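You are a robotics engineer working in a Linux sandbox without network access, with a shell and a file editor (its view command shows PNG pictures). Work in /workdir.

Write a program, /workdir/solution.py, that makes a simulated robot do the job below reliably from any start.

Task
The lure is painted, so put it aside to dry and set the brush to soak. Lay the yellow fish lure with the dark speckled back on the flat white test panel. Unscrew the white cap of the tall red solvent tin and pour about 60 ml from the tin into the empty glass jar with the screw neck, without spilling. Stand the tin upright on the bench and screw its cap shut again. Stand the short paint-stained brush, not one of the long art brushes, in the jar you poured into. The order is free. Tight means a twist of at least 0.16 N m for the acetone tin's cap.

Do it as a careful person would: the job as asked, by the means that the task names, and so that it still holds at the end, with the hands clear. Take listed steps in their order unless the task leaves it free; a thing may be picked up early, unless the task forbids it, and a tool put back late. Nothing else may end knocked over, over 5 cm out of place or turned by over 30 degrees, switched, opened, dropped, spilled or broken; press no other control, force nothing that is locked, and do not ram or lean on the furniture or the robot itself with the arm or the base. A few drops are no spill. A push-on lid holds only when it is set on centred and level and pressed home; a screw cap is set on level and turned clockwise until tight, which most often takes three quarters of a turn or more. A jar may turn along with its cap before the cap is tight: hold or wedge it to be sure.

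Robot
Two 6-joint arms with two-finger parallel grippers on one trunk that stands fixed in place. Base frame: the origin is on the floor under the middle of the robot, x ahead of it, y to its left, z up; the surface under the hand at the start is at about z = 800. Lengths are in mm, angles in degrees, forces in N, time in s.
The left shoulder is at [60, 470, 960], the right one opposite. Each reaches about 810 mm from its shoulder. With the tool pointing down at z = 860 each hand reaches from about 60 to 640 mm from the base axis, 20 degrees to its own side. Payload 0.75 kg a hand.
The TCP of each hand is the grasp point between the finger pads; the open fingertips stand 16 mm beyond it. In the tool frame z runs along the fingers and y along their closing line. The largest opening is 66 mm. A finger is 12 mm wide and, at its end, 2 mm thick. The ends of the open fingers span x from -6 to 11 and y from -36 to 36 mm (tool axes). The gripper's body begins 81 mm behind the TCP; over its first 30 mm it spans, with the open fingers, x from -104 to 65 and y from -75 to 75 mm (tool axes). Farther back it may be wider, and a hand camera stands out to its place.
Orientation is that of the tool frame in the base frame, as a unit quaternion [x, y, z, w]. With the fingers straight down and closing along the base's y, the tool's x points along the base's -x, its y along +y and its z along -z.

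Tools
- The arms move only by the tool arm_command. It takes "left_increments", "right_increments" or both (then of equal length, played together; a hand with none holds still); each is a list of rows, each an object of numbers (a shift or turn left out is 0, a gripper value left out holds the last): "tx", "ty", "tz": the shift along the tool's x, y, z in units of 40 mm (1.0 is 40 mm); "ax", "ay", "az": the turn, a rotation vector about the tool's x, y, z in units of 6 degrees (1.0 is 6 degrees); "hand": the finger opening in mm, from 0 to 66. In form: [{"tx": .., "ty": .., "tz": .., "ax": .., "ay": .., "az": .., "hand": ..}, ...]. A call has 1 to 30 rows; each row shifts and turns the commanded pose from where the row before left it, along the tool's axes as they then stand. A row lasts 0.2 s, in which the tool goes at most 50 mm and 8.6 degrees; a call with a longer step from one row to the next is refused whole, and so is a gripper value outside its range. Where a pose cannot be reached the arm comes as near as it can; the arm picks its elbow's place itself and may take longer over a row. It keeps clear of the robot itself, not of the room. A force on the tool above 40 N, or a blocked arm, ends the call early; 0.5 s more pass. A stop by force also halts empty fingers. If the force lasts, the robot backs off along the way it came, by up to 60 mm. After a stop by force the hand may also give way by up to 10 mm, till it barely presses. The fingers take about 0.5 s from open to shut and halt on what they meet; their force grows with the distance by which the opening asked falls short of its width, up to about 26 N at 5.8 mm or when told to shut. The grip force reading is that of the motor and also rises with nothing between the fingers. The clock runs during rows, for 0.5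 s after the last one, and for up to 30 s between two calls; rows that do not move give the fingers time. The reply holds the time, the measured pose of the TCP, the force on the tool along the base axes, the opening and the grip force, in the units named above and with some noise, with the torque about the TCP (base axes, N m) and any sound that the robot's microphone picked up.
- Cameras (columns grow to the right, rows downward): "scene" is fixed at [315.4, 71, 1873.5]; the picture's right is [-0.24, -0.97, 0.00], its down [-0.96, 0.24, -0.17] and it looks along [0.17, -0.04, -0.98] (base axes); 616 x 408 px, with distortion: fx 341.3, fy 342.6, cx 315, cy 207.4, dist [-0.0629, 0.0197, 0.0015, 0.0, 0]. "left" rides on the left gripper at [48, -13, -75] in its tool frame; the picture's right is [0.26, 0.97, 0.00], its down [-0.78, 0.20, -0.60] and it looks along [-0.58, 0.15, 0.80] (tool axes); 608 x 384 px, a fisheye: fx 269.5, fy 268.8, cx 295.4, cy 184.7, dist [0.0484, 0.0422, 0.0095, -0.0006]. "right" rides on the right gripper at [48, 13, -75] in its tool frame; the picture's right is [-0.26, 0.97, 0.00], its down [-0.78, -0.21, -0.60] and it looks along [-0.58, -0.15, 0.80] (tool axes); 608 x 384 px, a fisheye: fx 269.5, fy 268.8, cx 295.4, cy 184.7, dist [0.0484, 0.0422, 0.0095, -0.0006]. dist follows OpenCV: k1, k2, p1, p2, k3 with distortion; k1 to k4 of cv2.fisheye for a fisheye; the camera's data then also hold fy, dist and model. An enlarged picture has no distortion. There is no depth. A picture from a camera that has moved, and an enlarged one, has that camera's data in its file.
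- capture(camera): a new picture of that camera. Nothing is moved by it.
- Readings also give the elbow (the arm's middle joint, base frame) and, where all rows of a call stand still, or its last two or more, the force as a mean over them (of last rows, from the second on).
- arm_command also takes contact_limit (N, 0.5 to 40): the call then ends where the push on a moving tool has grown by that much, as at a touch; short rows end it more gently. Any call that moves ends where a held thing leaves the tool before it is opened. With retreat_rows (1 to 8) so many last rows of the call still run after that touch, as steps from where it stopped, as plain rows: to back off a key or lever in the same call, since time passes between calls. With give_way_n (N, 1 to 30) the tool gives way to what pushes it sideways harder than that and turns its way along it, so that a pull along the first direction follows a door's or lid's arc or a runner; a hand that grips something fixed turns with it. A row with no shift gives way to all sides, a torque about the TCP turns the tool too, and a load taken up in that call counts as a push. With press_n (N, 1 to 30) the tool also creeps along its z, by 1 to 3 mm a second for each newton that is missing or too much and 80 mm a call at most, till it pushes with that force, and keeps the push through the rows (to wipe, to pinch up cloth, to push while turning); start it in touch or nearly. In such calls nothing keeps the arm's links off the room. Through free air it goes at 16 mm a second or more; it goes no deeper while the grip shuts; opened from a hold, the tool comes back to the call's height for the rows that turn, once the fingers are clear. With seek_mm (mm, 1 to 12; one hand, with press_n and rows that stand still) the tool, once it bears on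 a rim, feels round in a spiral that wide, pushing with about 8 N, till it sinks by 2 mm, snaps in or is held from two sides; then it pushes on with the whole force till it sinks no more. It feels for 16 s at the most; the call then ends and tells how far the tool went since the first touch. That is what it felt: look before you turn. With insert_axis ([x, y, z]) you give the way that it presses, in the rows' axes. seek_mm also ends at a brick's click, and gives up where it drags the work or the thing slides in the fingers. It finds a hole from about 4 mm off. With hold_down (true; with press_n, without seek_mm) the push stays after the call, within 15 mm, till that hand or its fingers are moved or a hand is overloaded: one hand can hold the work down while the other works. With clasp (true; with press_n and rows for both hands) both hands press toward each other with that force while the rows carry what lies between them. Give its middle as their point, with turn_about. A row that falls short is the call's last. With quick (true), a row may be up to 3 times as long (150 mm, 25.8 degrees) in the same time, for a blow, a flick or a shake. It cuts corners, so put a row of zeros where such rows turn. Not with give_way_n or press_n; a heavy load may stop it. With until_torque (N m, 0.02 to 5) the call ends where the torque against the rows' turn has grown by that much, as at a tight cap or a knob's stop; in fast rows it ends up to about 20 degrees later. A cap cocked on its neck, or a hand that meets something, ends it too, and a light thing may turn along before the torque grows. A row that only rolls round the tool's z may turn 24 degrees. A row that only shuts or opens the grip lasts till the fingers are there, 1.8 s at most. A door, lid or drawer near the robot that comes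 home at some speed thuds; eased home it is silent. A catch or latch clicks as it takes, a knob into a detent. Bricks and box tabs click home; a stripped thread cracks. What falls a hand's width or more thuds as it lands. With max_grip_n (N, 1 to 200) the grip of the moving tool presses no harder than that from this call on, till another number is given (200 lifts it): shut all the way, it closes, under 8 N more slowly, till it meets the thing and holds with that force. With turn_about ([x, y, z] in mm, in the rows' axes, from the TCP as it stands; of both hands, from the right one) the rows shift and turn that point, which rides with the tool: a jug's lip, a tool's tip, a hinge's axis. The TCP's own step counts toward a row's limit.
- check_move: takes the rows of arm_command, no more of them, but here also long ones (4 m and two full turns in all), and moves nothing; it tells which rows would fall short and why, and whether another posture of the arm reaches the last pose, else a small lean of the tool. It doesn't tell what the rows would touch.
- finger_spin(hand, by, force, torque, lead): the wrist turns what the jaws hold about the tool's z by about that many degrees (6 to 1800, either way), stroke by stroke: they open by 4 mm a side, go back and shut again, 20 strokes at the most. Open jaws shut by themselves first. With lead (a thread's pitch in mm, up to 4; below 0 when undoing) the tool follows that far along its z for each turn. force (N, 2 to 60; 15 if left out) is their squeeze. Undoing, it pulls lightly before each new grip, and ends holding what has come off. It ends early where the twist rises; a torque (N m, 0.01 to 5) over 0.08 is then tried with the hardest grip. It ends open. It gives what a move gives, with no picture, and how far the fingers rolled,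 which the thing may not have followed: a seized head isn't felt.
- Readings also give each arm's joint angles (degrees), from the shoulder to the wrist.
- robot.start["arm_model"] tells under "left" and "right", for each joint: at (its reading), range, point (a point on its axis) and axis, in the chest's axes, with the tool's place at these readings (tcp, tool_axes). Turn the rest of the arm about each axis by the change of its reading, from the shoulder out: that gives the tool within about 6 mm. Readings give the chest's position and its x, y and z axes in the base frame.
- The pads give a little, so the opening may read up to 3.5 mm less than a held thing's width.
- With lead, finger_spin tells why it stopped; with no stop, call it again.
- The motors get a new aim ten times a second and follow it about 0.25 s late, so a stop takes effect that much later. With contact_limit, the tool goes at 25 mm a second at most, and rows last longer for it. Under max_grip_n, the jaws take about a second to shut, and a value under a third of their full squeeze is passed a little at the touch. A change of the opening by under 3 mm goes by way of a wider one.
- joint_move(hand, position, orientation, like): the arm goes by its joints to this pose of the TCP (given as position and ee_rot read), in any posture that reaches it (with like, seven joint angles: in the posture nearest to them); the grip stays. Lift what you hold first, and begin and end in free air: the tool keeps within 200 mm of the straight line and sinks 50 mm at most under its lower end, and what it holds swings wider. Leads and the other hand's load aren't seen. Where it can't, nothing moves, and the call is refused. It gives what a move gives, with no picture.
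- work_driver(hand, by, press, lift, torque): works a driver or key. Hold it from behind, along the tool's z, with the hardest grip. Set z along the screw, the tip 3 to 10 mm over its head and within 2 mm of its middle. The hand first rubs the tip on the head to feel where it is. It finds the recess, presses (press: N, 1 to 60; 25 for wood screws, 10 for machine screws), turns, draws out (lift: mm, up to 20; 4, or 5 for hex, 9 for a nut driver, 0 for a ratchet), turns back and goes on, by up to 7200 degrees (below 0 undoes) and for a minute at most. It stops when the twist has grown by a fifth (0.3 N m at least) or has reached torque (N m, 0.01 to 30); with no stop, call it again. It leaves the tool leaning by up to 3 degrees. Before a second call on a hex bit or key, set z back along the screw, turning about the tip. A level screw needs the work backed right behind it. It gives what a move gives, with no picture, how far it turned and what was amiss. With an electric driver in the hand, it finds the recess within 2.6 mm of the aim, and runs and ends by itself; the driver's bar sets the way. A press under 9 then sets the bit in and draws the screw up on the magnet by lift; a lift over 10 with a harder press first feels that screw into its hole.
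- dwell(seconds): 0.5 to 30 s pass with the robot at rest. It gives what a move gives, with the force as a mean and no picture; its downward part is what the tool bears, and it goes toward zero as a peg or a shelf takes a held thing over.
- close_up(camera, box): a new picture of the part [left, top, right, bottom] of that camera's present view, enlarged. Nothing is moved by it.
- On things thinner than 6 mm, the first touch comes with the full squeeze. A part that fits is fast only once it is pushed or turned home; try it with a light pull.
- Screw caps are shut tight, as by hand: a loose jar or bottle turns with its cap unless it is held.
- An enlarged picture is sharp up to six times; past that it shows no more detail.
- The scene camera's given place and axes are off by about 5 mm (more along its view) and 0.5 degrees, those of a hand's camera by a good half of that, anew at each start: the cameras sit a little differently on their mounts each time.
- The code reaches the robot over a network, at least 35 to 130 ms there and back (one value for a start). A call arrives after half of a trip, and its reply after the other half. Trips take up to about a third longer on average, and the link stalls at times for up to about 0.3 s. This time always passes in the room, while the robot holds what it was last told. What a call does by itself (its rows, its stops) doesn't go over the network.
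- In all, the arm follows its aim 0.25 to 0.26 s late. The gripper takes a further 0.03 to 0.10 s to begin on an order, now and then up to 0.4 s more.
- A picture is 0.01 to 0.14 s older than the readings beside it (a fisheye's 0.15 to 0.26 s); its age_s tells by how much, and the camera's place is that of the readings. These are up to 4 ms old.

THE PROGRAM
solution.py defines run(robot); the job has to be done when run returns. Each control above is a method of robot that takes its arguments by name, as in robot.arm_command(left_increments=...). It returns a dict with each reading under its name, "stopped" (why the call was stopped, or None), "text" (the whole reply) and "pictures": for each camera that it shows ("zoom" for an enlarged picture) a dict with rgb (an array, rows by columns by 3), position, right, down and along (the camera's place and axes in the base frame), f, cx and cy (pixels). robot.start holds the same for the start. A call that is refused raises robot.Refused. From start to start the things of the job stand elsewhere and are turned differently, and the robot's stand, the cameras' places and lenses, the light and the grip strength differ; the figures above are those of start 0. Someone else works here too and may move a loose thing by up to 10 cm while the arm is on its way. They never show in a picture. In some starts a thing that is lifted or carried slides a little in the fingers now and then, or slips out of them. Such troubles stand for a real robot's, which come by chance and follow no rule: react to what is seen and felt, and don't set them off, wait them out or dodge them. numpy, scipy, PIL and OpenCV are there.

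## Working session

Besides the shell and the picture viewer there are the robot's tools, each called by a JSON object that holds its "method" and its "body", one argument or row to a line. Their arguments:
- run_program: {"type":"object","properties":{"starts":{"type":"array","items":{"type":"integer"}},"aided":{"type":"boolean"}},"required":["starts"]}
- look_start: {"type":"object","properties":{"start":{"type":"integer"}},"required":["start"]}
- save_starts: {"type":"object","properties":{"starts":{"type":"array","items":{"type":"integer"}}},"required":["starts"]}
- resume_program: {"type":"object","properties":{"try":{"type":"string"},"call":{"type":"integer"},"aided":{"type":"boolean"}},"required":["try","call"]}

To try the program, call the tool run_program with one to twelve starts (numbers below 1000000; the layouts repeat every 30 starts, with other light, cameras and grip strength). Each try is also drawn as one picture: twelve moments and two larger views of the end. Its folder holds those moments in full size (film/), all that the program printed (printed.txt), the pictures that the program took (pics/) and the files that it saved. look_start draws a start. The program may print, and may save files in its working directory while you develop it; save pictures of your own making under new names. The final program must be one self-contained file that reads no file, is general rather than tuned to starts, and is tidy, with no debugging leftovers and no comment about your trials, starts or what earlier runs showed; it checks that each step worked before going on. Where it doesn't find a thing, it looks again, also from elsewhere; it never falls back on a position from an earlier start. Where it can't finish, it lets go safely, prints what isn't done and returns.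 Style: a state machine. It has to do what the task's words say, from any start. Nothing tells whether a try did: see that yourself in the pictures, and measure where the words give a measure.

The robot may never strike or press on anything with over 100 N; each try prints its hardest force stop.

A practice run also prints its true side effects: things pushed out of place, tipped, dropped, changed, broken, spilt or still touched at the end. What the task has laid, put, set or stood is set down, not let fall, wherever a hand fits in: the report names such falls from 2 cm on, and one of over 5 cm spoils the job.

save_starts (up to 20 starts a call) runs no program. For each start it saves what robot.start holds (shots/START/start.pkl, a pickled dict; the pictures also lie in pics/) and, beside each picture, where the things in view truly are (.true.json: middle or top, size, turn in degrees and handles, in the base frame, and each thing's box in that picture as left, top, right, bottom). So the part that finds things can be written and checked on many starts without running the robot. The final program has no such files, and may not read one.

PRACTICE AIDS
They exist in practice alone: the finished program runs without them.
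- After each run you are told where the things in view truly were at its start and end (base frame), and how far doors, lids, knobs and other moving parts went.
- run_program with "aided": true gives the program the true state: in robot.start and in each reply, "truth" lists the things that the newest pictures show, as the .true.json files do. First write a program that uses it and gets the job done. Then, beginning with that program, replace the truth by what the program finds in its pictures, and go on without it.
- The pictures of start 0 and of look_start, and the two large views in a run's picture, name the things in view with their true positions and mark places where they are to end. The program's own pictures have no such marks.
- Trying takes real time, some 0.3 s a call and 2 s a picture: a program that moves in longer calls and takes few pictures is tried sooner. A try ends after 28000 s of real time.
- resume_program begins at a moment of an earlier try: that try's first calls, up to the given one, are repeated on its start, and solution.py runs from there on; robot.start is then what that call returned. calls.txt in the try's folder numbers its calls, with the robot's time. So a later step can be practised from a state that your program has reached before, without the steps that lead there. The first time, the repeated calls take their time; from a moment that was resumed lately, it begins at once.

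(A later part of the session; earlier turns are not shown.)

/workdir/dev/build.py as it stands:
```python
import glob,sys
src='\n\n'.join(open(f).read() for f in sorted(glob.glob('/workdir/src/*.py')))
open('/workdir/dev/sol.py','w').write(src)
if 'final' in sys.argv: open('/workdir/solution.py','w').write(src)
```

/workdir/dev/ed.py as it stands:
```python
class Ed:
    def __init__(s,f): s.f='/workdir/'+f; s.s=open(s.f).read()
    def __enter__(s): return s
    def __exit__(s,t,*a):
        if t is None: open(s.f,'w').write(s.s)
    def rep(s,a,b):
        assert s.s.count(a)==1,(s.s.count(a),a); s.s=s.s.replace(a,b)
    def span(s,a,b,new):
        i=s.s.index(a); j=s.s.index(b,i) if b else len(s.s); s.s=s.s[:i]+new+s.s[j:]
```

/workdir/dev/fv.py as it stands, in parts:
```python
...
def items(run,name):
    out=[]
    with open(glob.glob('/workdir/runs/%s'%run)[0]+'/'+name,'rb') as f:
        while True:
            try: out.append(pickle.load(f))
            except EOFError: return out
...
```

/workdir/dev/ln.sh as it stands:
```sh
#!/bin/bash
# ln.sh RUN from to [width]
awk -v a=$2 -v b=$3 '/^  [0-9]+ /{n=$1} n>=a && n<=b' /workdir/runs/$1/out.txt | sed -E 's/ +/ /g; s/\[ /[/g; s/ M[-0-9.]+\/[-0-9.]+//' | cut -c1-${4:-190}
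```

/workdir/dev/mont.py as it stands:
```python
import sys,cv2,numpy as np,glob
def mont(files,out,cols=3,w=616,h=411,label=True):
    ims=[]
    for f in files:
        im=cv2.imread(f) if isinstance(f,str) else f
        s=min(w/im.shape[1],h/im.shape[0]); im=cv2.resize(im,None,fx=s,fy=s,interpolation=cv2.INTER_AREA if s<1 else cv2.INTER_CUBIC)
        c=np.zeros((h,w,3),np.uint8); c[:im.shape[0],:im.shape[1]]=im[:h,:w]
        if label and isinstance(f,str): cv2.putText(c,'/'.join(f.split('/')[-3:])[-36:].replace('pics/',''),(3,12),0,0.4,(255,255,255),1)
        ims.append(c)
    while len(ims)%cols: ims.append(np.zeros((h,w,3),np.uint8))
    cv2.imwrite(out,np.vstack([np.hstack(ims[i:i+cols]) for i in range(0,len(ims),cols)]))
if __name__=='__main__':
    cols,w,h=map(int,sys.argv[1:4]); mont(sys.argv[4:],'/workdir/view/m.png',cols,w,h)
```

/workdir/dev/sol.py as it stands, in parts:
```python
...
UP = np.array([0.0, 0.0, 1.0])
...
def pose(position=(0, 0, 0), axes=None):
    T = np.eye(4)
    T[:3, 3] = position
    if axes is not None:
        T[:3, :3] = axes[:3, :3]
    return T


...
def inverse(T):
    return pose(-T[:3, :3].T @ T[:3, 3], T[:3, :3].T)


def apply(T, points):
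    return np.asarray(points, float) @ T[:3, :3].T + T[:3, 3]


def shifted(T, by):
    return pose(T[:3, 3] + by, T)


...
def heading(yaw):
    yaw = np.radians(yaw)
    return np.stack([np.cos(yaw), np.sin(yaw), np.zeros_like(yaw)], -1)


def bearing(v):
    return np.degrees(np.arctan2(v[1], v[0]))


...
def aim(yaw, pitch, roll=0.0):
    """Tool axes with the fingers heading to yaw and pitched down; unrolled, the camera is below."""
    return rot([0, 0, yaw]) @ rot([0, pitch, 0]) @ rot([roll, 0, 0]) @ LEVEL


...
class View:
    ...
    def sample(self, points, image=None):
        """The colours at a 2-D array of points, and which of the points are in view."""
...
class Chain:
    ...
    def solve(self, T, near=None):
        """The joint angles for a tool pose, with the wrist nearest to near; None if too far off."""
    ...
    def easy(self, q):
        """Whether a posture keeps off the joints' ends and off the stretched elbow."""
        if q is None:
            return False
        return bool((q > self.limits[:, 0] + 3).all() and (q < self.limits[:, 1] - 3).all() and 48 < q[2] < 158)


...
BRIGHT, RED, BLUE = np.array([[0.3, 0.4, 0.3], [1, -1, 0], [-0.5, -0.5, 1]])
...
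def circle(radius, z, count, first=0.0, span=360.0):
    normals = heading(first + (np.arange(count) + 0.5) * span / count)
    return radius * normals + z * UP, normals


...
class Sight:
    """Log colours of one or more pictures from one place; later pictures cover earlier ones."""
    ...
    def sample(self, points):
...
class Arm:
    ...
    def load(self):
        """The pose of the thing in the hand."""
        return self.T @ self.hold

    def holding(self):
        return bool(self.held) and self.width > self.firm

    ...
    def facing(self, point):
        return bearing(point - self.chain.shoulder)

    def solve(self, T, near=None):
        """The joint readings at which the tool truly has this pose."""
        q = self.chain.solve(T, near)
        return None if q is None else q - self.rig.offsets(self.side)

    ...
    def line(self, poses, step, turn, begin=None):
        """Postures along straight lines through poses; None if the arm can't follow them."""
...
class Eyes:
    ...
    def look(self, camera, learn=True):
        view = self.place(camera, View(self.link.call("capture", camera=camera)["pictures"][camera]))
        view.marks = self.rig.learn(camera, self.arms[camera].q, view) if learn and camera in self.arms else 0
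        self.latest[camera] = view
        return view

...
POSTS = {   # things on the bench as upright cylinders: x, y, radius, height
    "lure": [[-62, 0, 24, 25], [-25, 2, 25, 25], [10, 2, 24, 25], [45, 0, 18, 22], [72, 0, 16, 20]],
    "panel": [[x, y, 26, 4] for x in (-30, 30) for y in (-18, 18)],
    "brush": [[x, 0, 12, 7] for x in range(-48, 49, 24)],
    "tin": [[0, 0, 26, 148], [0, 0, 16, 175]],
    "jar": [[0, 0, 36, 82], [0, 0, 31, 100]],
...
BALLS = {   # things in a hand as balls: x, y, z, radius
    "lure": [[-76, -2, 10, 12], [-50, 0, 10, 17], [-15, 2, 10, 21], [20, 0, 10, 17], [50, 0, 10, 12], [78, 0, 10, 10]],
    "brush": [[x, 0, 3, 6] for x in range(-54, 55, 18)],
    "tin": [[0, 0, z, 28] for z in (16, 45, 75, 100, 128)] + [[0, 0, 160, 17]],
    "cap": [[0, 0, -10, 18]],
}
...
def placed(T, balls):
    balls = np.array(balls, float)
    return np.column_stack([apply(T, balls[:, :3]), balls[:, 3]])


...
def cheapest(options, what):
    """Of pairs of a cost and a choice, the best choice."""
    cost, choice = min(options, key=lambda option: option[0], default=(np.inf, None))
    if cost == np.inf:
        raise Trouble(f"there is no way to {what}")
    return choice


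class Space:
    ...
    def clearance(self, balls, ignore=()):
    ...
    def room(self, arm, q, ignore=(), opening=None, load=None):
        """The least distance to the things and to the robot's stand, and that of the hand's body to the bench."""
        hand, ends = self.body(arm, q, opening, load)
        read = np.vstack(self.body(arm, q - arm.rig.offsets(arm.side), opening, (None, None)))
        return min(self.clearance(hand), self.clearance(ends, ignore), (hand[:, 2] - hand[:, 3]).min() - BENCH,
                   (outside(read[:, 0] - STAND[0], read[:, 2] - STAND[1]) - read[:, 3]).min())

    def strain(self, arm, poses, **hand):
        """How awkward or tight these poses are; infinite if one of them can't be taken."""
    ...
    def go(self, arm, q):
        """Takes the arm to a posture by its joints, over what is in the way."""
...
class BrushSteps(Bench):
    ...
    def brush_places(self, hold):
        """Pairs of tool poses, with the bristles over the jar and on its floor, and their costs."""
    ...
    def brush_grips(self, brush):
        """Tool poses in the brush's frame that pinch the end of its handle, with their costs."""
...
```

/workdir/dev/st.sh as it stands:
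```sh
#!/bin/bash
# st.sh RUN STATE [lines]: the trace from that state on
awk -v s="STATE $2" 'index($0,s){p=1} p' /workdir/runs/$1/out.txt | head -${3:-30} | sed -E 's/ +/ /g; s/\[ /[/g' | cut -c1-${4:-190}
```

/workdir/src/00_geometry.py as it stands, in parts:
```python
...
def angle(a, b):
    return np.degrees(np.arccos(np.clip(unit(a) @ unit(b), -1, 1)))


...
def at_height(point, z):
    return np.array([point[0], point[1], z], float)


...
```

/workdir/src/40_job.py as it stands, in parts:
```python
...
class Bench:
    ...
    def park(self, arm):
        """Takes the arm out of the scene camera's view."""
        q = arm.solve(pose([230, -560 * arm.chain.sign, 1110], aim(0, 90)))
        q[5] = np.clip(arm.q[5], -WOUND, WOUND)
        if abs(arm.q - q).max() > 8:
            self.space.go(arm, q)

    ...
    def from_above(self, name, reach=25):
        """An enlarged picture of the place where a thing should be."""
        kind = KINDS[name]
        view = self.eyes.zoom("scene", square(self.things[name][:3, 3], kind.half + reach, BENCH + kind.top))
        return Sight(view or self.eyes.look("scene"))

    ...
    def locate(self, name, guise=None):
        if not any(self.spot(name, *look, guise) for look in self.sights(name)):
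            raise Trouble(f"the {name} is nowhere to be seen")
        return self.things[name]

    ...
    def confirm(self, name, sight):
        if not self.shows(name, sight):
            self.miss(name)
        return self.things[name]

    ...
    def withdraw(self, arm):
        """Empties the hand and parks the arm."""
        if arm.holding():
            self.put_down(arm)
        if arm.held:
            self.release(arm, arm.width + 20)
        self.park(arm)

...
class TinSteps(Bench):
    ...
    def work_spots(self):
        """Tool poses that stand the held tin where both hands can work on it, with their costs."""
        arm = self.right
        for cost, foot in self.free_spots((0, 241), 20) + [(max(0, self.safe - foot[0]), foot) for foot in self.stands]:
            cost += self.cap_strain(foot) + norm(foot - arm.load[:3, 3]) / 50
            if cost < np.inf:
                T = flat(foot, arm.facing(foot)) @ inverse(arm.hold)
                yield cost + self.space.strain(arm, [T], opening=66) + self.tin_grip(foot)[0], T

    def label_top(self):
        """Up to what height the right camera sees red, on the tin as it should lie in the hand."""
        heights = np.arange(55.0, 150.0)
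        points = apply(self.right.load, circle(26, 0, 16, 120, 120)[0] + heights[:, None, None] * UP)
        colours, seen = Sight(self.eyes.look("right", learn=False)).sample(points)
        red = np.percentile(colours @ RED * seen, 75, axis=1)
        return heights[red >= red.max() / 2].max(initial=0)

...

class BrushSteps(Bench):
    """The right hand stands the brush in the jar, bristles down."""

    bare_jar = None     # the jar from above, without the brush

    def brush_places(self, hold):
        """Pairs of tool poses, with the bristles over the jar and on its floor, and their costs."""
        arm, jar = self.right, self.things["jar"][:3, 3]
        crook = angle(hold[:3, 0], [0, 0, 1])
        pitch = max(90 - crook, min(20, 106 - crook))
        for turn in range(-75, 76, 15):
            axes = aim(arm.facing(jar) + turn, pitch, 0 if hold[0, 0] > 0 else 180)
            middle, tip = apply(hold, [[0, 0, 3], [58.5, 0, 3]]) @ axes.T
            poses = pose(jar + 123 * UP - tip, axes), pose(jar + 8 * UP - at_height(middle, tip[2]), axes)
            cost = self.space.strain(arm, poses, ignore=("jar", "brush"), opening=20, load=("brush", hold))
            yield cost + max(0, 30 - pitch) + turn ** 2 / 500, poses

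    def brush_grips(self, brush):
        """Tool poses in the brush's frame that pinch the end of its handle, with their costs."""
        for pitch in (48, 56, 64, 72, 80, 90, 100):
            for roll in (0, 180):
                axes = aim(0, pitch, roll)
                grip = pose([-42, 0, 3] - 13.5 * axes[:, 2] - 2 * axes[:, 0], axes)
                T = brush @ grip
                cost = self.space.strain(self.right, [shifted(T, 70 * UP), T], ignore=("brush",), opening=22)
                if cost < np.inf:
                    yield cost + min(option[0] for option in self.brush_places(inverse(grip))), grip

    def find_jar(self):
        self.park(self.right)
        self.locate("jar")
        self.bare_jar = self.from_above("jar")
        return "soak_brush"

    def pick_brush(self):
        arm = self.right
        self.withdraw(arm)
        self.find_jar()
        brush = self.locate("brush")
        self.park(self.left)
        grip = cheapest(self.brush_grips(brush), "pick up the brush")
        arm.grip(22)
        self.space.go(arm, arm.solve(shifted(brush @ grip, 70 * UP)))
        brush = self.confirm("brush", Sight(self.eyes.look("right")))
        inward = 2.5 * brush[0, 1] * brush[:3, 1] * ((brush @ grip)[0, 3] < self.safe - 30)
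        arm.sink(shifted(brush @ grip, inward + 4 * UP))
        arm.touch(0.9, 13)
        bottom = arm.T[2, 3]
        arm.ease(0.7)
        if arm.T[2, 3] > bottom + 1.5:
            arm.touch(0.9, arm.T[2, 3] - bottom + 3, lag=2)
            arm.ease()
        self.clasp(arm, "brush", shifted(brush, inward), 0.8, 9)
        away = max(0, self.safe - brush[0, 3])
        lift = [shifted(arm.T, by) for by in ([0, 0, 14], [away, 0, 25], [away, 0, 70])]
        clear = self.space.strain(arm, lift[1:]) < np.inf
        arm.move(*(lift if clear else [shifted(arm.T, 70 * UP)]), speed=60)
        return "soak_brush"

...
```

View /workdir/view/m.png

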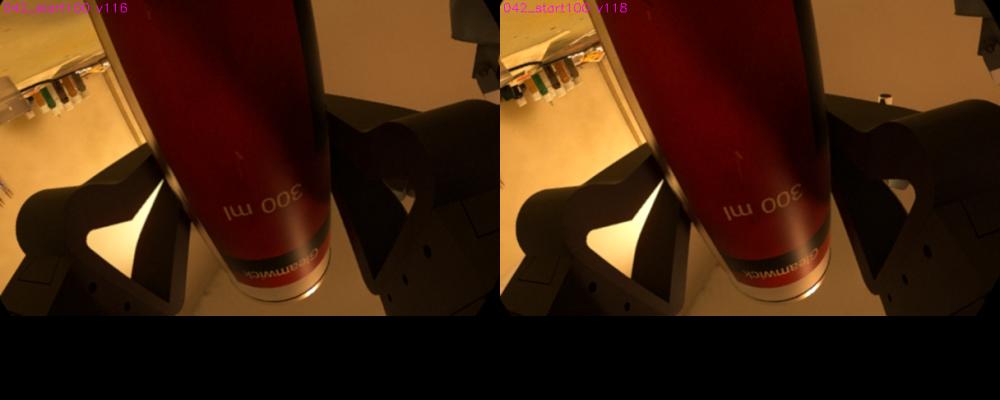

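```bash
cd /workdir && cat > dev/t34.py <<'E'
import sys,glob; sys.path.insert(0,'/workdir/dev')
from fv import *
np.set_printoptions(precision=2,suppress=True,linewidth=200)
for d in sorted(glob.glob('/workdir/runs/04[012]_start*')):
    run=d.split('/')[-1]; out=[]; rng=[]
    for v in items(run,'views.pkl'):
        if 'label_top' not in v['who']: continue
        A=v['arms']['right']; load=A['T']@A['hold']
        heights=np.arange(55.0,150.0)
        points=apply(load,circle(26,0,16,120,120)[0]+heights[:,None,None]*UP)
        colours,seen=Sight(v['view']).sample(points)
        red=np.percentile(colours@RED*seen,75,axis=1)
        a=heights[red>=red.max()/2].max(initial=0)
        base=red[-6:].mean()
        b=heights[red>=(red.max()+base)/2].max(initial=0)
        out.append('%d'%a if abs(a-b)<3 else '%d>%d'%(a,b)); rng.append((base,red.max()))
    rng=np.array(rng)
    print(run,'base',rng[:,0].min().round(2),rng[:,0].max().round(2),'max',rng[:,1].min().round(2),rng[:,1].max().round(2),' '.join(out)[:170])
E
python3 dev/t34.py
```

```text
040_start107 base 0.4 0.44 max 1.76 2.05 124 76 124 125 125 119 83 119 95 120 120 120 124 125 124 124 124 124 124 128 132 132 132 132 132
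041_start107 base 0.41 0.42 max 1.97 2.21 124 124 124 124 125
042_start100 base 0.41 1.36 max 1.99 2.6 122 122 116 116 115 149>108 149>106 149>110 149>109 149>111 149>108 129>107 130 129 129>106 129>107 129 124 124 124 125 124 124 124 124 124 125 124 125 124 124 125 125 12
042_start107 base 0.41 0.43 max 1.87 2.08 125 125 125 125 125 124 125 126 126 126 126 126 126 125 125 125 126 125 125 124 123 123 122 121 121 122 125 88 125 125 125 126 126 126 125 126 125 126 125 125 125 125 124
042_start112 base 0.43 0.47 max 2.0 2.41 124 125 124 125 125 126 126 127 127 127 127 127 124 124 124 124 129 129 129 129 124 124 124 124 123 124 124 124 126 126 126 127 126 126 126 126 124 87 124 125 124 125 125
042_start113 base 0.4 0.43 max 1.99 2.33 126 127 126 126 127 127 127 127 128 127 127 130 130 130 130 130 129 130 126 126 126 125 126 127 127 127 126 125 126 126 126 126 124 125 125 125 126 125 125 125 126 125 12
042_start114 base 0.41 0.45 max 1.88 2.48 123 124 124 124 124 123 124 124 124>103 124 127>124 127 127 127 126 127 125 126 125 125 125>119 125 125 125 126>120 125 126 125 125 125 125 126 125>104 125 125>104 125>10
042_start115 base 0.36 0.39 max 1.72 2.06 126 126 126 126 126 125 126 126 126 127 126 129 129 130 129 129 129 127 126 127 127 128 127 127 128 127 127 127 127 127 127 128 128 129 128 129 129 128 128 127 127 126 12
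042_start116 base 0.41 0.43 max 2.07 2.35 128 128 127 128 126 126 126 126 126 129 129 129 129 129 127 126 126 129 129 129 129 129 128 128 129 130 129 127 128 128 129 129 129 129 128 129 129 128 128 128 128 128 12
042_start117 base 0.4 0.42 max 1.86 2.18 125 125 125 125 125 126 125 125 124 125 124 124 124 125 125 125 125 125 127 127 127 127 127 127 127 126 127 127 127 127 127 127 127 127 128 127 127 128 127 127 127 127 12
042_start118 base 0.41 0.44 max 1.75 2.16 127 97 128 127 128 128 127 128 83 128 127 127 127 127 127 127 127 126 130 130 130 130 130 131 130 130 130 129 132 134 135 134 133 133 133 133 133 133 134 134 129 129 129 
042_start119 base 0.4 0.42 max 1.78 2.37 126>86 126>83 126>88 127 127 128 127 128 128 127 127 127 127 125 125 124 123 123>103 123>104 126 126 126 126 126 125 125>94 125>90 125 126 126 127 125 124 132 131 131 130
042_start120 base 0.42 0.45 max 1.73 2.42 125 125 125 124 124 124 123 119 120 120 120 121 120 120 119>116 130 129 130 130 129 130 130 130 124>108 125>110 125>118 125 125 125 126 125 125 124 125 125 125 125 125 12
042_start121 base 0.39 0.43 max 1.87 2.29 126 127 126 126 128 128 128 128 128 130 130 131 131 130 124 125 125 125 125 133 134 134 134 134 127 127 127 127 127 127 127 127 127 127 126 126 126 126 126 126 125 125 12
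```

```bash
cd /workdir && cat > dev/t35.py <<'E'
import sys,glob; sys.path.insert(0,'/workdir/dev')
from fv import *
import pickle
P=[]
for d in sorted(glob.glob('/workdir/runs/04[012]_start*')):
    run=d.split('/')[-1]
    for v in items(run,'views.pkl'):
        if 'label_top' not in v['who']: continue
        A=v['arms']['right']; load=A['T']@A['hold']
        heights=np.arange(55.0,150.0)
        points=apply(load,circle(26,0,16,120,120)[0]+heights[:,None,None]*UP)
        colours,seen=Sight(v['view']).sample(points)
        P.append((run,v['n'],colours,seen))
pickle.dump(P,open('/tmp/prof.pkl','wb'))
runs=sorted(set(p[0] for p in P)); ims=[]
for r in runs:
    im=np.full((300,380,3),255,np.uint8)
    for k in (0.5,1,1.5,2): cv2.line(im,(0,int(290-k*100)),(380,int(290-k*100)),(200,200,200))
    for p in P:
        if p[0]==r:
            red=np.percentile(p[2]@RED*p[3],75,axis=1)
            cv2.polylines(im,[np.int32(np.c_[np.arange(95)*4,290-red*100])],False,(0,0,200),1)
    cv2.putText(im,r,(3,14),0,0.5,(0,0,0)); ims.append(im)
mont(ims,'/workdir/view/m.png',4,380,300)
E
python3 dev/t35.py
```

```text
(no output)
```

View /workdir/view/m.png

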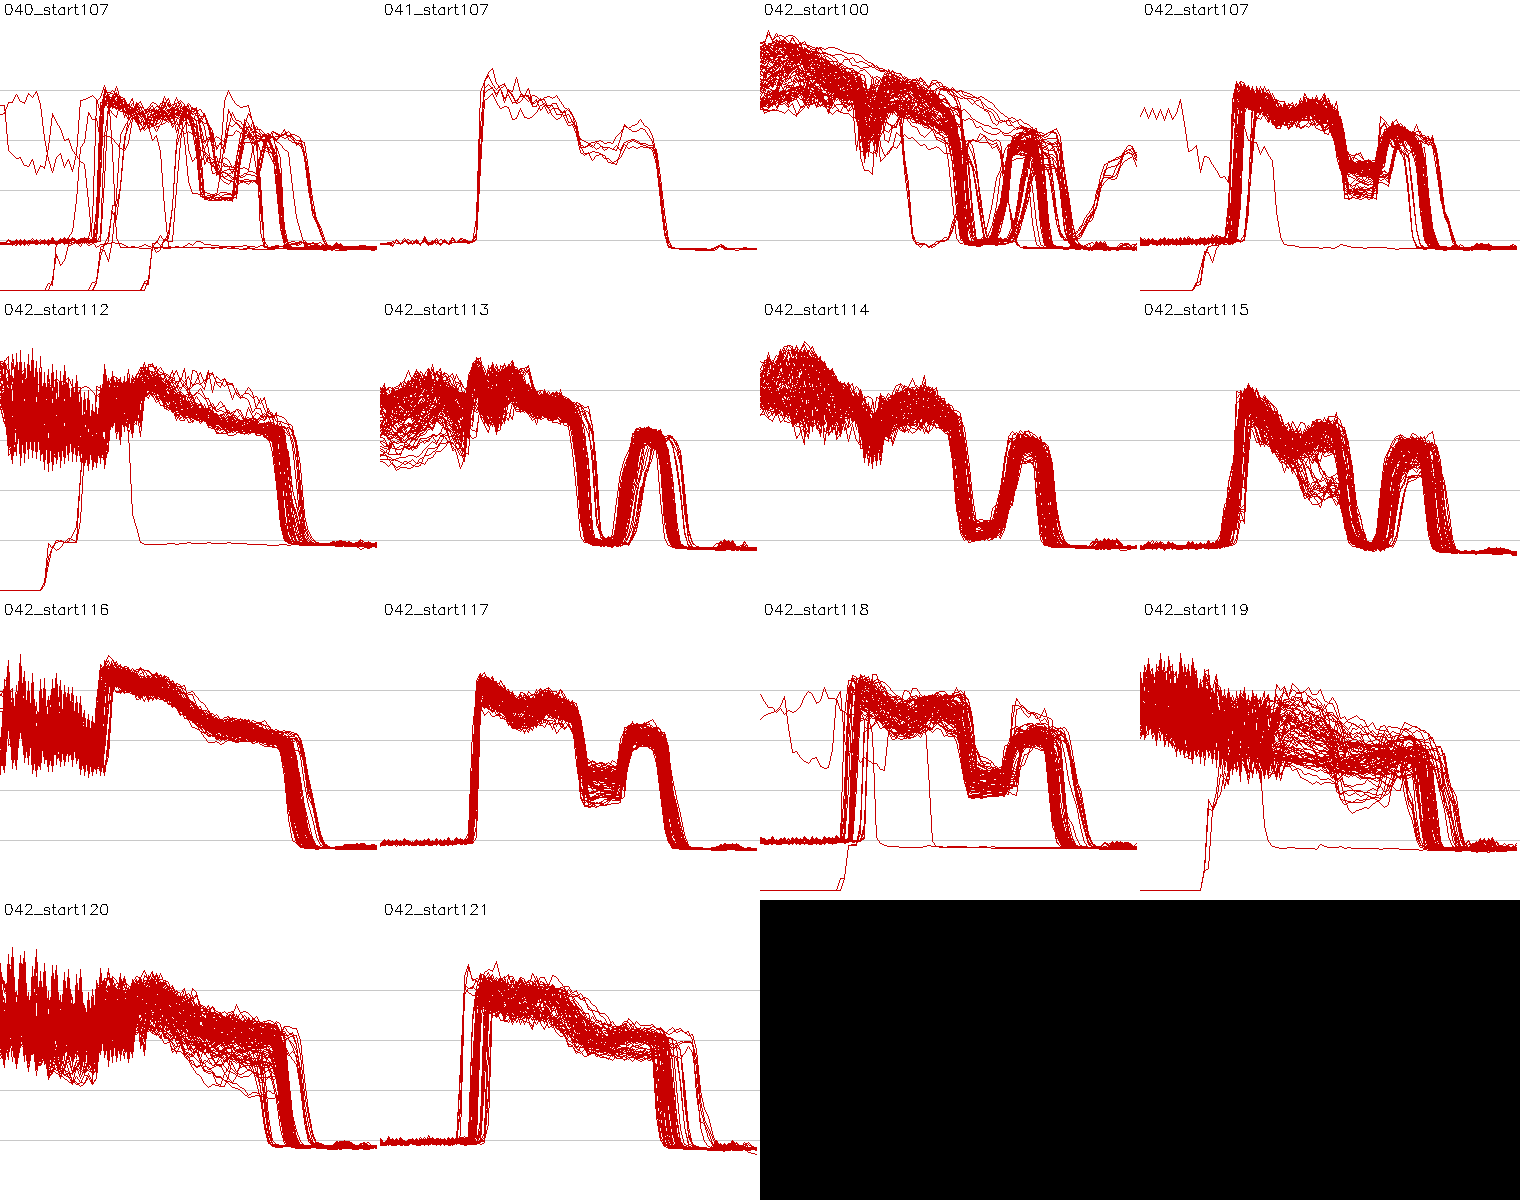

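```bash
cd /workdir && python3 - <<'E'
import sys; sys.path.insert(0,'dev')
from ed import Ed
with Ed('src/40_job.py') as e:
    e.rep('''        """Up to what height the right camera sees red, on the tin as it should lie in the hand."""''','''        """The height at which the right camera sees the red label end, on the tin as it should lie in the hand."""''')
    e.rep('''        red = np.percentile(colours @ RED * seen, 75, axis=1)
        return heights[red >= red.max() / 2].max(initial=0)''','''        red = np.percentile(colours @ RED * seen, 75, axis=1) > 0.9
        return heights[:-5][red[:-5] & ~red[5:]].max(initial=0)''')
import pickle,numpy as np
P=pickle.load(open('/tmp/prof.pkl','rb')); RED=np.array([1,-1,0]); heights=np.arange(55.,150)
from itertools import groupby
for r,ps in groupby(P,key=lambda p:p[0]):
    out=[]
    for p in ps:
        red=np.percentile(p[2]@RED*p[3],75,axis=1)>0.9
        out.append(int(heights[:-5][red[:-5]&~red[5:]].max(initial=0)))
    print(r,sorted(set(out)))
E
grep -n "STATE\|TROUBLE" runs/042_start107/out.txt | tail -22; dev/st.sh 042_start107 "pick_brush call 575" 8
```

```text
040_start107 [76, 83, 95, 119, 120, 124, 125, 128, 132, 133]
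041_start107 [124, 125]
042_start100 [116, 117, 122, 123, 124, 125, 126, 128, 130, 131, 132]
042_start107 [88, 122, 123, 124, 125, 126, 127, 130]
042_start112 [87, 124, 125, 126, 127, 128, 129, 130]
042_start113 [124, 125, 126, 127, 128, 130, 131]
042_start114 [123, 124, 125, 126, 127, 128]
042_start115 [125, 126, 127, 128, 129, 130, 131]
042_start116 [126, 127, 128, 129, 130, 131, 132, 133]
042_start117 [125, 126, 127, 128, 129]
042_start118 [83, 97, 127, 128, 129, 130, 131, 133, 134, 135]
042_start119 [85, 121, 122, 123, 124, 125, 126, 127, 128, 130, 131, 132, 133, 134]
042_start120 [120, 121, 123, 124, 125, 126, 127, 130, 131]
042_start121 [123, 124, 125, 126, 127, 128, 129, 130, 131, 134, 135]
545:STATE pour call 416 t 603.4 cpu 37
574:STATE stand_tin call 435 t 627.1 cpu 38
602:STATE take_tin call 454 t 653.9 cpu 38
627:STATE uncap call 476 t 687.5 cpu 39
628:STATE seat_cap call 476 t 687.5 cpu 39
651:STATE tighten call 496 t 714.3 cpu 40
680:STATE leave_tin call 522 t 760.7 cpu 41
692:STATE pick_brush call 533 t 780.1 cpu 41
709:STATE soak_brush call 549 t 800.5 cpu 42
710:STATE pick_brush call 549 t 800.5 cpu 42
712:TROUBLE pick_brush the right arm was stopped in row 1 (right hand): the held thing left the tool; the commanded pose is now the measured one
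713:STATE pick_brush call 550 t 801.5 cpu 42
733:TROUBLE pick_brush the right hand has not got the brush
734:STATE pick_brush call 569 t 829.3 cpu 43
740:TROUBLE pick_brush there is no way to pick up the brush
741:STATE pick_brush call 575 t 836.3 cpu 43
744:TROUBLE pick_brush there is no way to pick up the brush
745:STATE pick_brush call 578 t 836.3 cpu 44
748:TROUBLE pick_brush there is no way to pick up the brush
749:STATE pick_brush call 581 t 836.3 cpu 44
752:TROUBLE pick_brush there is no way to pick up the brush
753:STATE let_go call 584 t 836.3 cpu 44
STATE pick_brush call 575 t 836.3 cpu 43
 search jar ['0.95', '0.00', '0.00', '0.00'] [427.6 -131.7] 0 err [-3.4 1.3]
 search brush ['0.86', '0.05', '0.01', '0.01'] [431.7 -35.7] -36 err [-2.3 1.3]
TROUBLE pick_brush there is no way to pick up the brush
STATE pick_brush call 578 t 836.3 cpu 44
 search jar ['0.94', '0.00', '0.00', '0.00'] [427.6 -131.8] 0 err [-3.4 1.2]
 search brush ['0.85', '0.19', '0.00'] [431.7 -35.6] -36 err [-2.3 1.4]
TROUBLE pick_brush there is no way to pick up the brush
```

```bash
cd /workdir && ls runs/042_start107/ runs/042_start107/film | head -80; python3 - <<'E'
import sys; sys.path.insert(0,'/workdir/dev')
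from fv import *
for v in items('042_start107','views.pkl'):
    if v['n']>555: print(v['n'],v['who'],v['camera'])
E
```

```text
runs/042_start107/:
big.pkl
calls.txt
film
film.png
fits.pkl
log.pkl
out.txt
pics
printed.txt
s038_find_lure.pkl
s040_pick_lure.pkl
s049_lay_lure.pkl
s056_find_lure.pkl
s059_take_tin.pkl
s072_uncap.pkl
s101_pour.pkl
s159_stand_tin.pkl
s179_take_tin.pkl
s200_pour.pkl
s200_uncap.pkl
s221_stand_tin.pkl
s240_take_tin.pkl
s262_pour.pkl
s262_uncap.pkl
s266_stand_tin.pkl
s277_take_tin.pkl
s296_pour.pkl
s296_uncap.pkl
s319_stand_tin.pkl
s337_take_tin.pkl
s356_pour.pkl
s356_uncap.pkl
s375_stand_tin.pkl
s395_take_tin.pkl
s416_pour.pkl
s416_uncap.pkl
s435_stand_tin.pkl
s454_take_tin.pkl
s476_seat_cap.pkl
s476_uncap.pkl
s496_tighten.pkl
s522_leave_tin.pkl
s533_pick_brush.pkl
s549_pick_brush.pkl
s549_soak_brush.pkl
s550_pick_brush.pkl
s569_pick_brush.pkl
s575_pick_brush.pkl
s578_pick_brush.pkl
s581_pick_brush.pkl
s584_let_go.pkl
solution.py
views.pkl

runs/042_start107/film:
00_0s.png
01_38s.png
02_68s.png
03_102s.png
04_137s.png
05_205s.png
06_255s.png
07_354s.png
08_444s.png
09_624s.png
10_731s.png
11_839s.png
556 pick_brush/locate/sights/from_above scene
559 pick_brush right
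572 find_jar/locate/sights/from_above scene
573 pick_brush/find_jar/from_above scene
574 pick_brush/locate/sights/from_above scene
575 pick_brush/locate/sights/from_above scene
576 find_jar/locate/sights/from_above scene
577 pick_brush/find_jar/from_above scene
578 pick_brush/locate/sights/from_above scene
579 find_jar/locate/sights/from_above scene
580 pick_brush/find_jar/from_above scene
581 pick_brush/locate/sights/from_above scene
582 find_jar/locate/sights/from_above scene
583 pick_brush/find_jar/from_above scene
584 pick_brush/locate/sights/from_above scene
```

```bash
cd /workdir && python3 dev/fv.py 042_start107 v556 v559 v575; dev/ln.sh 042_start107 546 551 170; cat > dev/t36.py <<'E'
import sys,pickle; sys.path.insert(0,'/workdir/dev')
import sol
from sol import *
np.set_printoptions(precision=1,suppress=True,linewidth=200)
job,tr=pickle.load(open('/workdir/runs/042_start107/s575_pick_brush.pkl','rb'))
for k,T in job.things.items(): print(k,T[:3,3],round(bearing(T[:3,0])))
brush=job.things['brush']; arm=job.right
for pitch in (48,56,64,72,80,90,100,110,120):
    for roll in (0,180):
        axes=aim(0,pitch,roll); grip=pose([-42,0,3]-13.5*axes[:,2]-2*axes[:,0],axes); T=brush@grip
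        q=arm.solve(T)
        print(pitch,roll,None if q is None else (q,arm.chain.easy(q),round(job.space.room(arm,q,('brush',),22),1)),job.space.strain(arm,[shifted(T,70*UP),T],ignore=('brush',),opening=22),min(o[0] for o in job.brush_places(inverse(grip))))
E
python3 dev/build.py; python3 dev/t36.py; grep -n "def easy" -A8 src/00_geometry.py; grep -n "def aim" -A6 src/00_geometry.py
```

```text
 546 796 touch/move r p[348.6 -7.8 818. ] e3.0 q[70 53 58 -34 78 113] w21.2 F13/10 
 547 797 pick_brush/ease r p[348.5 -7.7 818.2] e0.3 q[70 53 58 -34 78 113] w21.7 F27/-7 
 548 798 pick_brush/clasp/grip r p[348.2 -7.7 818.4] e0.5 q[70 53 58 -34 78 113] w2.8 F24/-0 brush[391,-33,803,-32,0] 
 549 800 pick_brush/move r p[347.3 -7.1 886.1] e2.5 q[70 48 54 -33 85 108] w0.0 F9/-9 brush[366,-18,809,-33,5]e[-22,15,-61] 
STATE soak_brush call 549 t 800.5 cpu 42
STATE pick_brush call 549 t 800.5 cpu 42
 550 802 release/ease r p[347.2 -5.5 889.3] e4.2 q[70 48 54 -33 86 107] w0.0 F3/-0 brush[366,-18,803,-33,9]e[-21,14,-70] row 1 (right hand): the held thing left the tool
TROUBLE pick_brush the right arm was stopped in row 1 (right hand): the held thing left the tool; the commanded pose is now the measured one
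STATE pick_brush call 550 t 801.5 cpu 42
 551 802 withdraw/release/ease/jump r p[346.3 -5.8 888.9] e0.7 q[70 48 54 -33 86 107] w0.0 F15/-3 
panel [672.8 283.2 800. ] 159
jar [ 427.6 -131.7  800. ] 0
cup 0 [586.  -33.8 800. ] 0
cup 1 [626.3 121.6 800. ] 0
cup 2 [581.4  66.9 800. ] 0
cup 3 [646.2  42.  800. ] 0
lure [679.  278.6 800. ] -33
tin [383.7 152.3 800. ] 0
brush [431.6 -36.6 800. ] -36
48 0 (array([ 67.4,  63.6,  41. , -40.5,  86.9, 111.5]), False, np.float64(23.1)) inf 1.8
48 180 (array([ 67.7,  64.1,  40.5, -40.5,  87.1, -68.3]), False, np.float64(5.8)) inf 1.8
56 0 (array([ 65.2,  60.1,  44.3, -33.4,  83.1, 109.1]), False, np.float64(29.9)) inf 1.8
56 180 (array([ 65.5,  60.6,  43.9, -33.3,  83.3, -70.6]), False, np.float64(26.8)) inf 1.8
64 0 (array([ 62.6,  57.5,  46.8, -26. ,  79.9, 105.9]), False, np.float64(38.1)) inf 5.060420084774216
64 180 (array([ 63. ,  57.8,  46.5, -25.9,  80. , -73.8]), False, np.float64(35.8)) inf 5.127140464425505
72 0 (array([ 59.9,  55.5,  48.5, -18.2,  77.4, 101.8]), True, np.float64(48.1)) inf 10.686012472216392
72 180 (array([ 60.3,  55.7,  48.3, -18.2,  77.5, -77.8]), True, np.float64(45.4)) inf 10.45
80 0 (array([ 57. ,  54.3,  49.5, -10.2,  75.8,  97.3]), True, np.float64(36.2)) inf 10.689155229670211
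80 180 (array([ 57.4,  54.4,  49.4, -10.2,  75.9, -82.3]), True, np.float64(41.1)) inf 10.45
90 0 (array([53.3, 53.8, 49.9,  0. , 75.2, 91.1]), True, np.float64(23.5)) inf 17.23393018313586
90 180 (array([ 53.7,  53.8,  49.9,   0. ,  75.2, -88.5]), True, np.float64(28.1)) inf 14.45
100 0 (array([49.6, 54.5, 49.2, 10.3, 76.1, 85.1]), True, np.float64(16.5)) inf inf
100 180 (array([ 50. ,  54.4,  49.3,  10.3,  76. , -94.6]), True, np.float64(17.1)) inf 23.999999999979792
110 0 (array([46. , 56.4, 47.5, 20.2, 78.5, 79.5]), False, np.float64(0.9)) inf inf
110 180 (array([  46.4,   56.1,   47.7,   20.2,   78.4, -100.1]), False, np.float64(4.5)) inf 33.99999999995829
120 0 (array([42.7, 59.4, 44.6, 29.7, 82.2, 75.1]), False, np.float64(-15.6)) inf inf
120 180 (array([  43. ,   59.1,   45. ,   29.7,   82. , -104.6]), False, np.float64(-12.6)) inf 58.54172426982394
238:    def easy(self, q):
239-        """Whether a posture keeps off the joints' ends and off the stretched elbow."""
240-        if q is None:
241-            return False
242-        return bool((q > self.limits[:, 0] + 3).all() and (q < self.limits[:, 1] - 3).all() and 48 < q[2] < 158)
107:def aim(yaw, pitch, roll=0.0):
108-    """Tool axes with the fingers heading to yaw and pitched down; unrolled, the camera is below."""
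109-    return rot([0, 0, yaw]) @ rot([0, pitch, 0]) @ rot([roll, 0, 0]) @ LEVEL
110-
111-
112-def jacobian(function, x, step=0.01):
113-    base = function(x)
```

View /workdir/view/m.png

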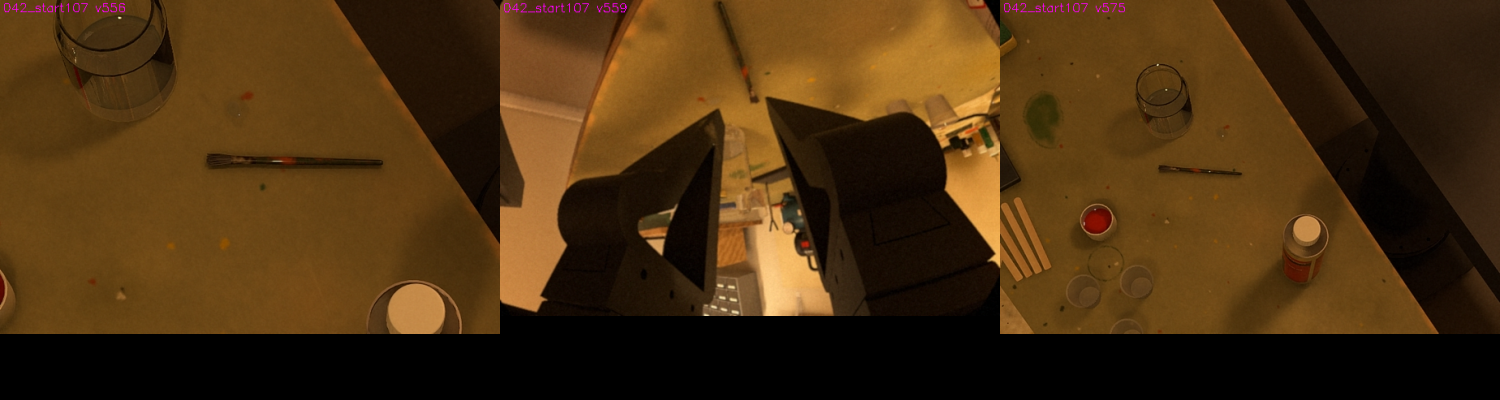

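```bash
cd /workdir && for b in 021 026 032 033 035 036 042; do python3 dev/sm.py $b 2>/dev/null | grep -E "^[0-9]+ done|MOVED" | awk '/done/{s=$1} /MOVED/{print s,$0}' ; done | cut -c1-70 | head -50; grep -h "clasp/grip" runs/0{21,26,32,33,35,36,42}_*/out.txt | grep "pick_brush" | grep -E " w(0|-0)\." | grep -oE "p\[[^]]*\]|brush\[[^]]*\]" | paste - - | head -30
```

```text
3      108 MOVED jar [1, -2, 0, 3, 0]
12      193 MOVED brush [19, -79, 0, -9, 9]
14      178 MOVED tin [-17, -55, -60, 74, 57]
14      292 MOVED tin [8, 12, 0, -5, 0]
16      204 MOVED brush [27, 88, 0, 1, 9]
20      204 MOVED brush [4, -76, 0, -3, 16]
24      227 MOVED brush [53, -60, 0, 4, 9]
60      225 MOVED brush [17, 48, 0, -1, 9]
61      230 MOVED brush [28, -45, 0, 356, 9]
70      235 MOVED brush [46, -46, 0, 1, 16]
73      233 MOVED brush [12, -97, 0, -1, 9]
86      241 MOVED brush [65, 74, 0, 2, 9]
87      234 MOVED brush [-18, -68, 0, 3, 9]
107      560 MOVED brush [68, -19, 0, -3, 0]
118      614 MOVED brush [45, -84, 0, 3, 9]
p[ 247.8 -287.6  819.1]	p[265.1  -5.6 827.5]
p[ 280.8 -184.3  819.9]	p[ 280.8 -187.9  823.8]
p[ 280.6 -187.7  827.9]	p[ 278.9 -188.9  832.2]
p[ 282.6 -184.9  818.7]	brush[335,-170,803,15,11]
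p[ 282.1 -188.7  822.8]	p[ 280.9 -186.9  827.5]
p[ 265.  -136.7  819.8]	p[ 238.6 -150.3  817.1]
p[ 255.1 -136.7  813.6]	p[ 311.2 -264.   819.3]
p[ 379.  -345.5  815.4]	p[304.4 -59.4 817.2]
p[ 247.1 -214.7  817.6]	p[349.3  -6.2 821.2]
brush[392,-33,803,-36,16]	p[ 295.6 -255.1  818. ]
p[ 292.7 -142.2  813.6]	p[320.3   6.3 819. ]
p[ 325.7 -126.   816.6]	
```

```bash
cd /workdir && cat > dev/t37.py <<'E'
"""share of moved-brush places that can be picked up"""
import sys,pickle,glob,re; sys.path.insert(0,'/workdir/dev')
import sol
from sol import *
from multiprocessing import Pool
np.set_printoptions(precision=0,suppress=True,linewidth=200)
L={}
for b in ('021','026','032','033','035','036','042'):
    for d in glob.glob('/workdir/runs/%s_start*'%b):
        s=sorted(glob.glob(d+'/s*_pick_brush.pkl'))
        if s: L[int(d.split('start')[-1])%30]=s[0]
def one(k):
    base,_=pickle.load(open('/workdir/runs/042_start107/s575_pick_brush.pkl','rb'))
    try: old,tr=pickle.load(open(L[k],'rb'))
    except Exception as e: return k,None,None,None
    job=base; job.things.clear(); job.things.update({n:T for n,T in old.things.items() if n.split()[0] in POSTS})
    b0=job.things['brush']; rng=np.random.default_rng(k); bad=[]; n=0
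    while n<20:
        d=rng.uniform(45,100)*heading(rng.uniform(-110,110)); b=shifted(b0,d)
        if job.space.clearance(placed(b,BALLS['brush']),('brush',))<12 or b[0,3]<270: continue
        n+=1; job.things['brush']=b
        if min((c for c,_ in job.brush_grips(b)),default=np.inf)==np.inf: bad.append(b[:2,3])
    return k,np.r_[b0[:2,3],bearing(b0[:3,0])],job.things['jar'][:2,3],bad
if __name__=='__main__':
    tot=0
    for k,b,j,bad in Pool(8).map(one,sorted(L)):
        if b is not None: print(k,b,'jar',j,len(bad),*bad[:4]); tot+=len(bad)
    print(tot)
E
nproc; time python3 dev/t37.py
```

```text
2
0 [ 334. -222.   62.] jar [ 494. -286.] 0
1 [ 328. -346. -179.] jar [ 377. -130.] 0
2 [311. -82. -18.] jar [ 418. -221.] 0
3 [ 320. -254.  150.] jar [328. -98.] 0
4 [ 312. -203.  156.] jar [ 450. -224.] 2 [ 345. -266.] [ 371. -271.]
5 [ 269. -310.   58.] jar [ 500. -291.] 0
6 [ 355. -226.   62.] jar [ 479. -212.] 0
7 [ 288. -133.  -68.] jar [ 458. -225.] 0
8 [ 307. -357.  -54.] jar [ 440. -135.] 0
9 [ 350. -154.  -98.] jar [ 462. -272.] 0
10 [ 305. -103.  -86.] jar [ 422. -295.] 6 [327. -23.] [293. -36.] [297. -13.] [306. -51.]
11 [ 380. -242.  -87.] jar [ 484. -179.] 1 [ 432. -242.]
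12 [ 292. -294.   -8.] jar [ 484. -203.] 0
13 [ 270. -180.   56.] jar [ 469. -359.] 0
14 [297. -40. -43.] jar [ 372. -145.] 7 [313.  42.] [356.  24.] [347.  23.] [351.  39.]
15 [ 334. -170.   14.] jar [ 377. -285.] 1 [ 404. -217.]
16 [277. -93.  76.] jar [ 486. -295.] 0
17 [388. -33. -33.] jar [ 428. -131.] 15 [451.  -5.] [442. -10.] [372.  14.] [458.  -2.]
18 [ 282. -204.  110.] jar [ 503. -177.] 0
19 [ 321. -169.  -78.] jar [ 366. -303.] 0
20 [ 277. -180.  -39.] jar [ 469. -171.] 0
21 [ 252. -183.  -73.] jar [ 410. -233.] 0
22 [ 241. -322.   92.] jar [ 443. -100.] 0
23 [ 271. -199.  -45.] jar [ 425. -288.] 0
24 [ 243. -185. -105.] jar [ 429. -229.] 0
25 [ 261. -256.   70.] jar [ 372. -319.] 3 [ 342. -238.] [ 326. -222.] [ 344. -228.]
26 [ 310. -210.   71.] jar [ 482. -158.] 0
27 [ 291. -191.  -93.] jar [ 439. -315.] 0
28 [ 286. -114.  165.] jar [ 510. -282.] 0
29 [ 338. -192. -151.] jar [ 519. -203.] 1 [ 418. -153.]
36
real	1m14.101s
user	2m25.037s
sys	0m0.231s
```

```bash
cd /workdir && python3 - <<'E'
import sys; sys.path.insert(0,'dev')
from ed import Ed
with Ed('src/40_job.py') as e:
    e.span('class BrushSteps(Bench):','        brush = self.confirm("brush"','''class BrushSteps(Bench):
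    """The hand that reaches better stands the brush in the jar, bristles down."""

    bare_jar = None     # the jar from above, without the brush

    @property
    def brush_arm(self):
        return self.left if self.left.held == "brush" else self.right

    def brush_places(self, arm, hold):
        """Pairs of tool poses, with the bristles over the jar and on its floor, and their costs."""
        jar = self.things["jar"][:3, 3]
        crook = angle(hold[:3, 0], [0, 0, 1])
        pitch = max(90 - crook, min(20, 106 - crook))
        for turn in range(-75, 76, 15):
            axes = aim(arm.facing(jar) + turn, pitch, 0 if hold[0, 0] > 0 else 180)
            middle, tip = apply(hold, [[0, 0, 3], [58.5, 0, 3]]) @ axes.T
            poses = pose(jar + 123 * UP - tip, axes), pose(jar + 8 * UP - at_height(middle, tip[2]), axes)
            cost = self.space.strain(arm, poses, ignore=("jar", "brush"), opening=20, load=("brush", hold))
            yield cost + max(0, 30 - pitch) + turn ** 2 / 500, poses

    def brush_grips(self, brush):
        """Arms, each with a tool pose in the brush's frame that pinches the end of its handle, and their costs."""
        for arm, pitch, roll in product((self.right, self.left), (48, 56, 64, 72, 80, 90, 100, 110), (0, 180)):
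            axes = aim(0, pitch, roll)
            grip = pose([-42, 0, 3] - 13.5 * axes[:, 2] - 2 * axes[:, 0], axes)
            T = brush @ grip
            cost = self.space.strain(arm, [shifted(T, 70 * UP), T], ignore=("brush",), opening=22)
            if cost < np.inf:
                yield cost + min(option[0] for option in self.brush_places(arm, inverse(grip))), (arm, grip)

    def find_jar(self):
        self.park(self.brush_arm)
        self.locate("jar")
        self.bare_jar = self.from_above("jar")
        return "soak_brush"

    def pick_brush(self):
        for arm in (self.left, self.right):
            self.withdraw(arm)
        self.find_jar()
        brush = self.locate("brush")
        arm, grip = cheapest(self.brush_grips(brush), "pick up the brush")
        self.park(self.right if arm is self.left else self.left)
        arm.grip(22)
        self.space.go(arm, arm.solve(shifted(brush @ grip, 70 * UP)))
''')
    e.rep('Sight(self.eyes.look("right")))\n        inward','Sight(self.eyes.look(arm.side)))\n        inward')
    e.rep('''        arm = self.right
        if not arm.holding():
            return "pick_brush"
        above, inside = cheapest(self.brush_places(arm.hold)''','''        arm = self.brush_arm
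        if not arm.holding():
            return "pick_brush"
        above, inside = cheapest(self.brush_places(arm, arm.hold)''')
    e.rep('''        arm, jar = self.right, self.things["jar"][:3, 3]
        arm.grip(18)''','''        arm, jar = self.brush_arm, self.things["jar"][:3, 3]
        arm.grip(18)''')
with Ed('src/00_geometry.py') as e:
    e.rep('from itertools import groupby','from itertools import groupby, product')
E
cat dev/ed.py; sed -n '/def pick_brush/,/def soak_brush/p' src/40_job.py; python3 dev/build.py
sed -i 's/        if min((c for c,_ in job.brush_grips(b)),default=np.inf)==np.inf: bad.append(b\[:2,3\])/        c,ch=min(job.brush_grips(b),key=lambda o:o[0],default=(np.inf,None))\n        if c==np.inf: bad.append(b[:2,3])\n        elif ch[0].side=="left": print(k,"left",b[:2,3],round(c))/; s/Pool(8)/Pool(2)/' dev/t37.py; python3 dev/t37.py | grep -v " 0$"
```

```text
class Ed:
    def __init__(s,f): s.f='/workdir/'+f; s.s=open(s.f).read()
    def __enter__(s): return s
    def __exit__(s,t,*a):
        if t is None: open(s.f,'w').write(s.s)
    def rep(s,a,b):
        assert s.s.count(a)==1,(s.s.count(a),a); s.s=s.s.replace(a,b)
    def span(s,a,b,new):
        i=s.s.index(a); j=s.s.index(b,i) if b else len(s.s); s.s=s.s[:i]+new+s.s[j:]
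    def pick_brush(self):
        for arm in (self.left, self.right):
            self.withdraw(arm)
        self.find_jar()
        brush = self.locate("brush")
        arm, grip = cheapest(self.brush_grips(brush), "pick up the brush")
        self.park(self.right if arm is self.left else self.left)
        arm.grip(22)
        self.space.go(arm, arm.solve(shifted(brush @ grip, 70 * UP)))
        brush = self.confirm("brush", Sight(self.eyes.look(arm.side)))
        inward = 2.5 * brush[0, 1] * brush[:3, 1] * ((brush @ grip)[0, 3] < self.safe - 30)
        arm.sink(shifted(brush @ grip, inward + 4 * UP))
        arm.touch(0.9, 13)
        bottom = arm.T[2, 3]
        arm.ease(0.7)
        if arm.T[2, 3] > bottom + 1.5:
            arm.touch(0.9, arm.T[2, 3] - bottom + 3, lag=2)
            arm.ease()
        self.clasp(arm, "brush", shifted(brush, inward), 0.8, 9)
        away = max(0, self.safe - brush[0, 3])
        lift = [shifted(arm.T, by) for by in ([0, 0, 14], [away, 0, 25], [away, 0, 70])]
        clear = self.space.strain(arm, lift[1:]) < np.inf
        arm.move(*(lift if clear else [shifted(arm.T, 70 * UP)]), speed=60)
        return "soak_brush"

    def soak_brush(self):
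17 left [440. -57.] 7
17 left [451.  -5.] 13
17 left [442. -10.] 13
17 left [372.  14.] 8
17 left [458.  -2.] 13
17 left [442. -41.] 7
17 left [463. -47.] 7
17 left [400.  31.] 40
17 left [368.  28.] 9
17 left [454.  14.] 13
17 left [468. -39.] 7
17 left [468. -20.] 9
17 left [388.  19.] 31
17 left [466. -18.] 10
17 left [472. -36.] 7
14 left [313.  42.] 12
14 left [376. -26.] 8
14 left [356.  24.] 22
14 left [365. -21.] 8
14 left [347.  23.] 16
14 left [364. -39.] 6
14 left [345.  -9.] 8
14 left [302.  30.] 12
14 left [369. -63.] 4
14 left [305.  13.] 12
14 left [351.  39.] 31
14 left [351.  43.] 30
14 left [354.  30.] 27
14 left [316.  11.] 12
14 left [358.  13.] 17
14 left [270.  38.] 18
14 left [385. -65.] 3
14 left [320.   3.] 9
14 left [364. -19.] 8
4 [ 312. -203.  156.] jar [ 450. -224.] 1 [ 371. -271.]
10 [ 305. -103.  -86.] jar [ 422. -295.] 6 [327. -23.] [293. -36.] [297. -13.] [306. -51.]
11 [ 380. -242.  -87.] jar [ 484. -179.] 1 [ 432. -242.]
15 [ 334. -170.   14.] jar [ 377. -285.] 1 [ 404. -217.]
17 [388. -33. -33.] jar [ 428. -131.] 1 [422.  56.]
25 [ 261. -256.   70.] jar [ 372. -319.] 1 [ 342. -238.]
11
```

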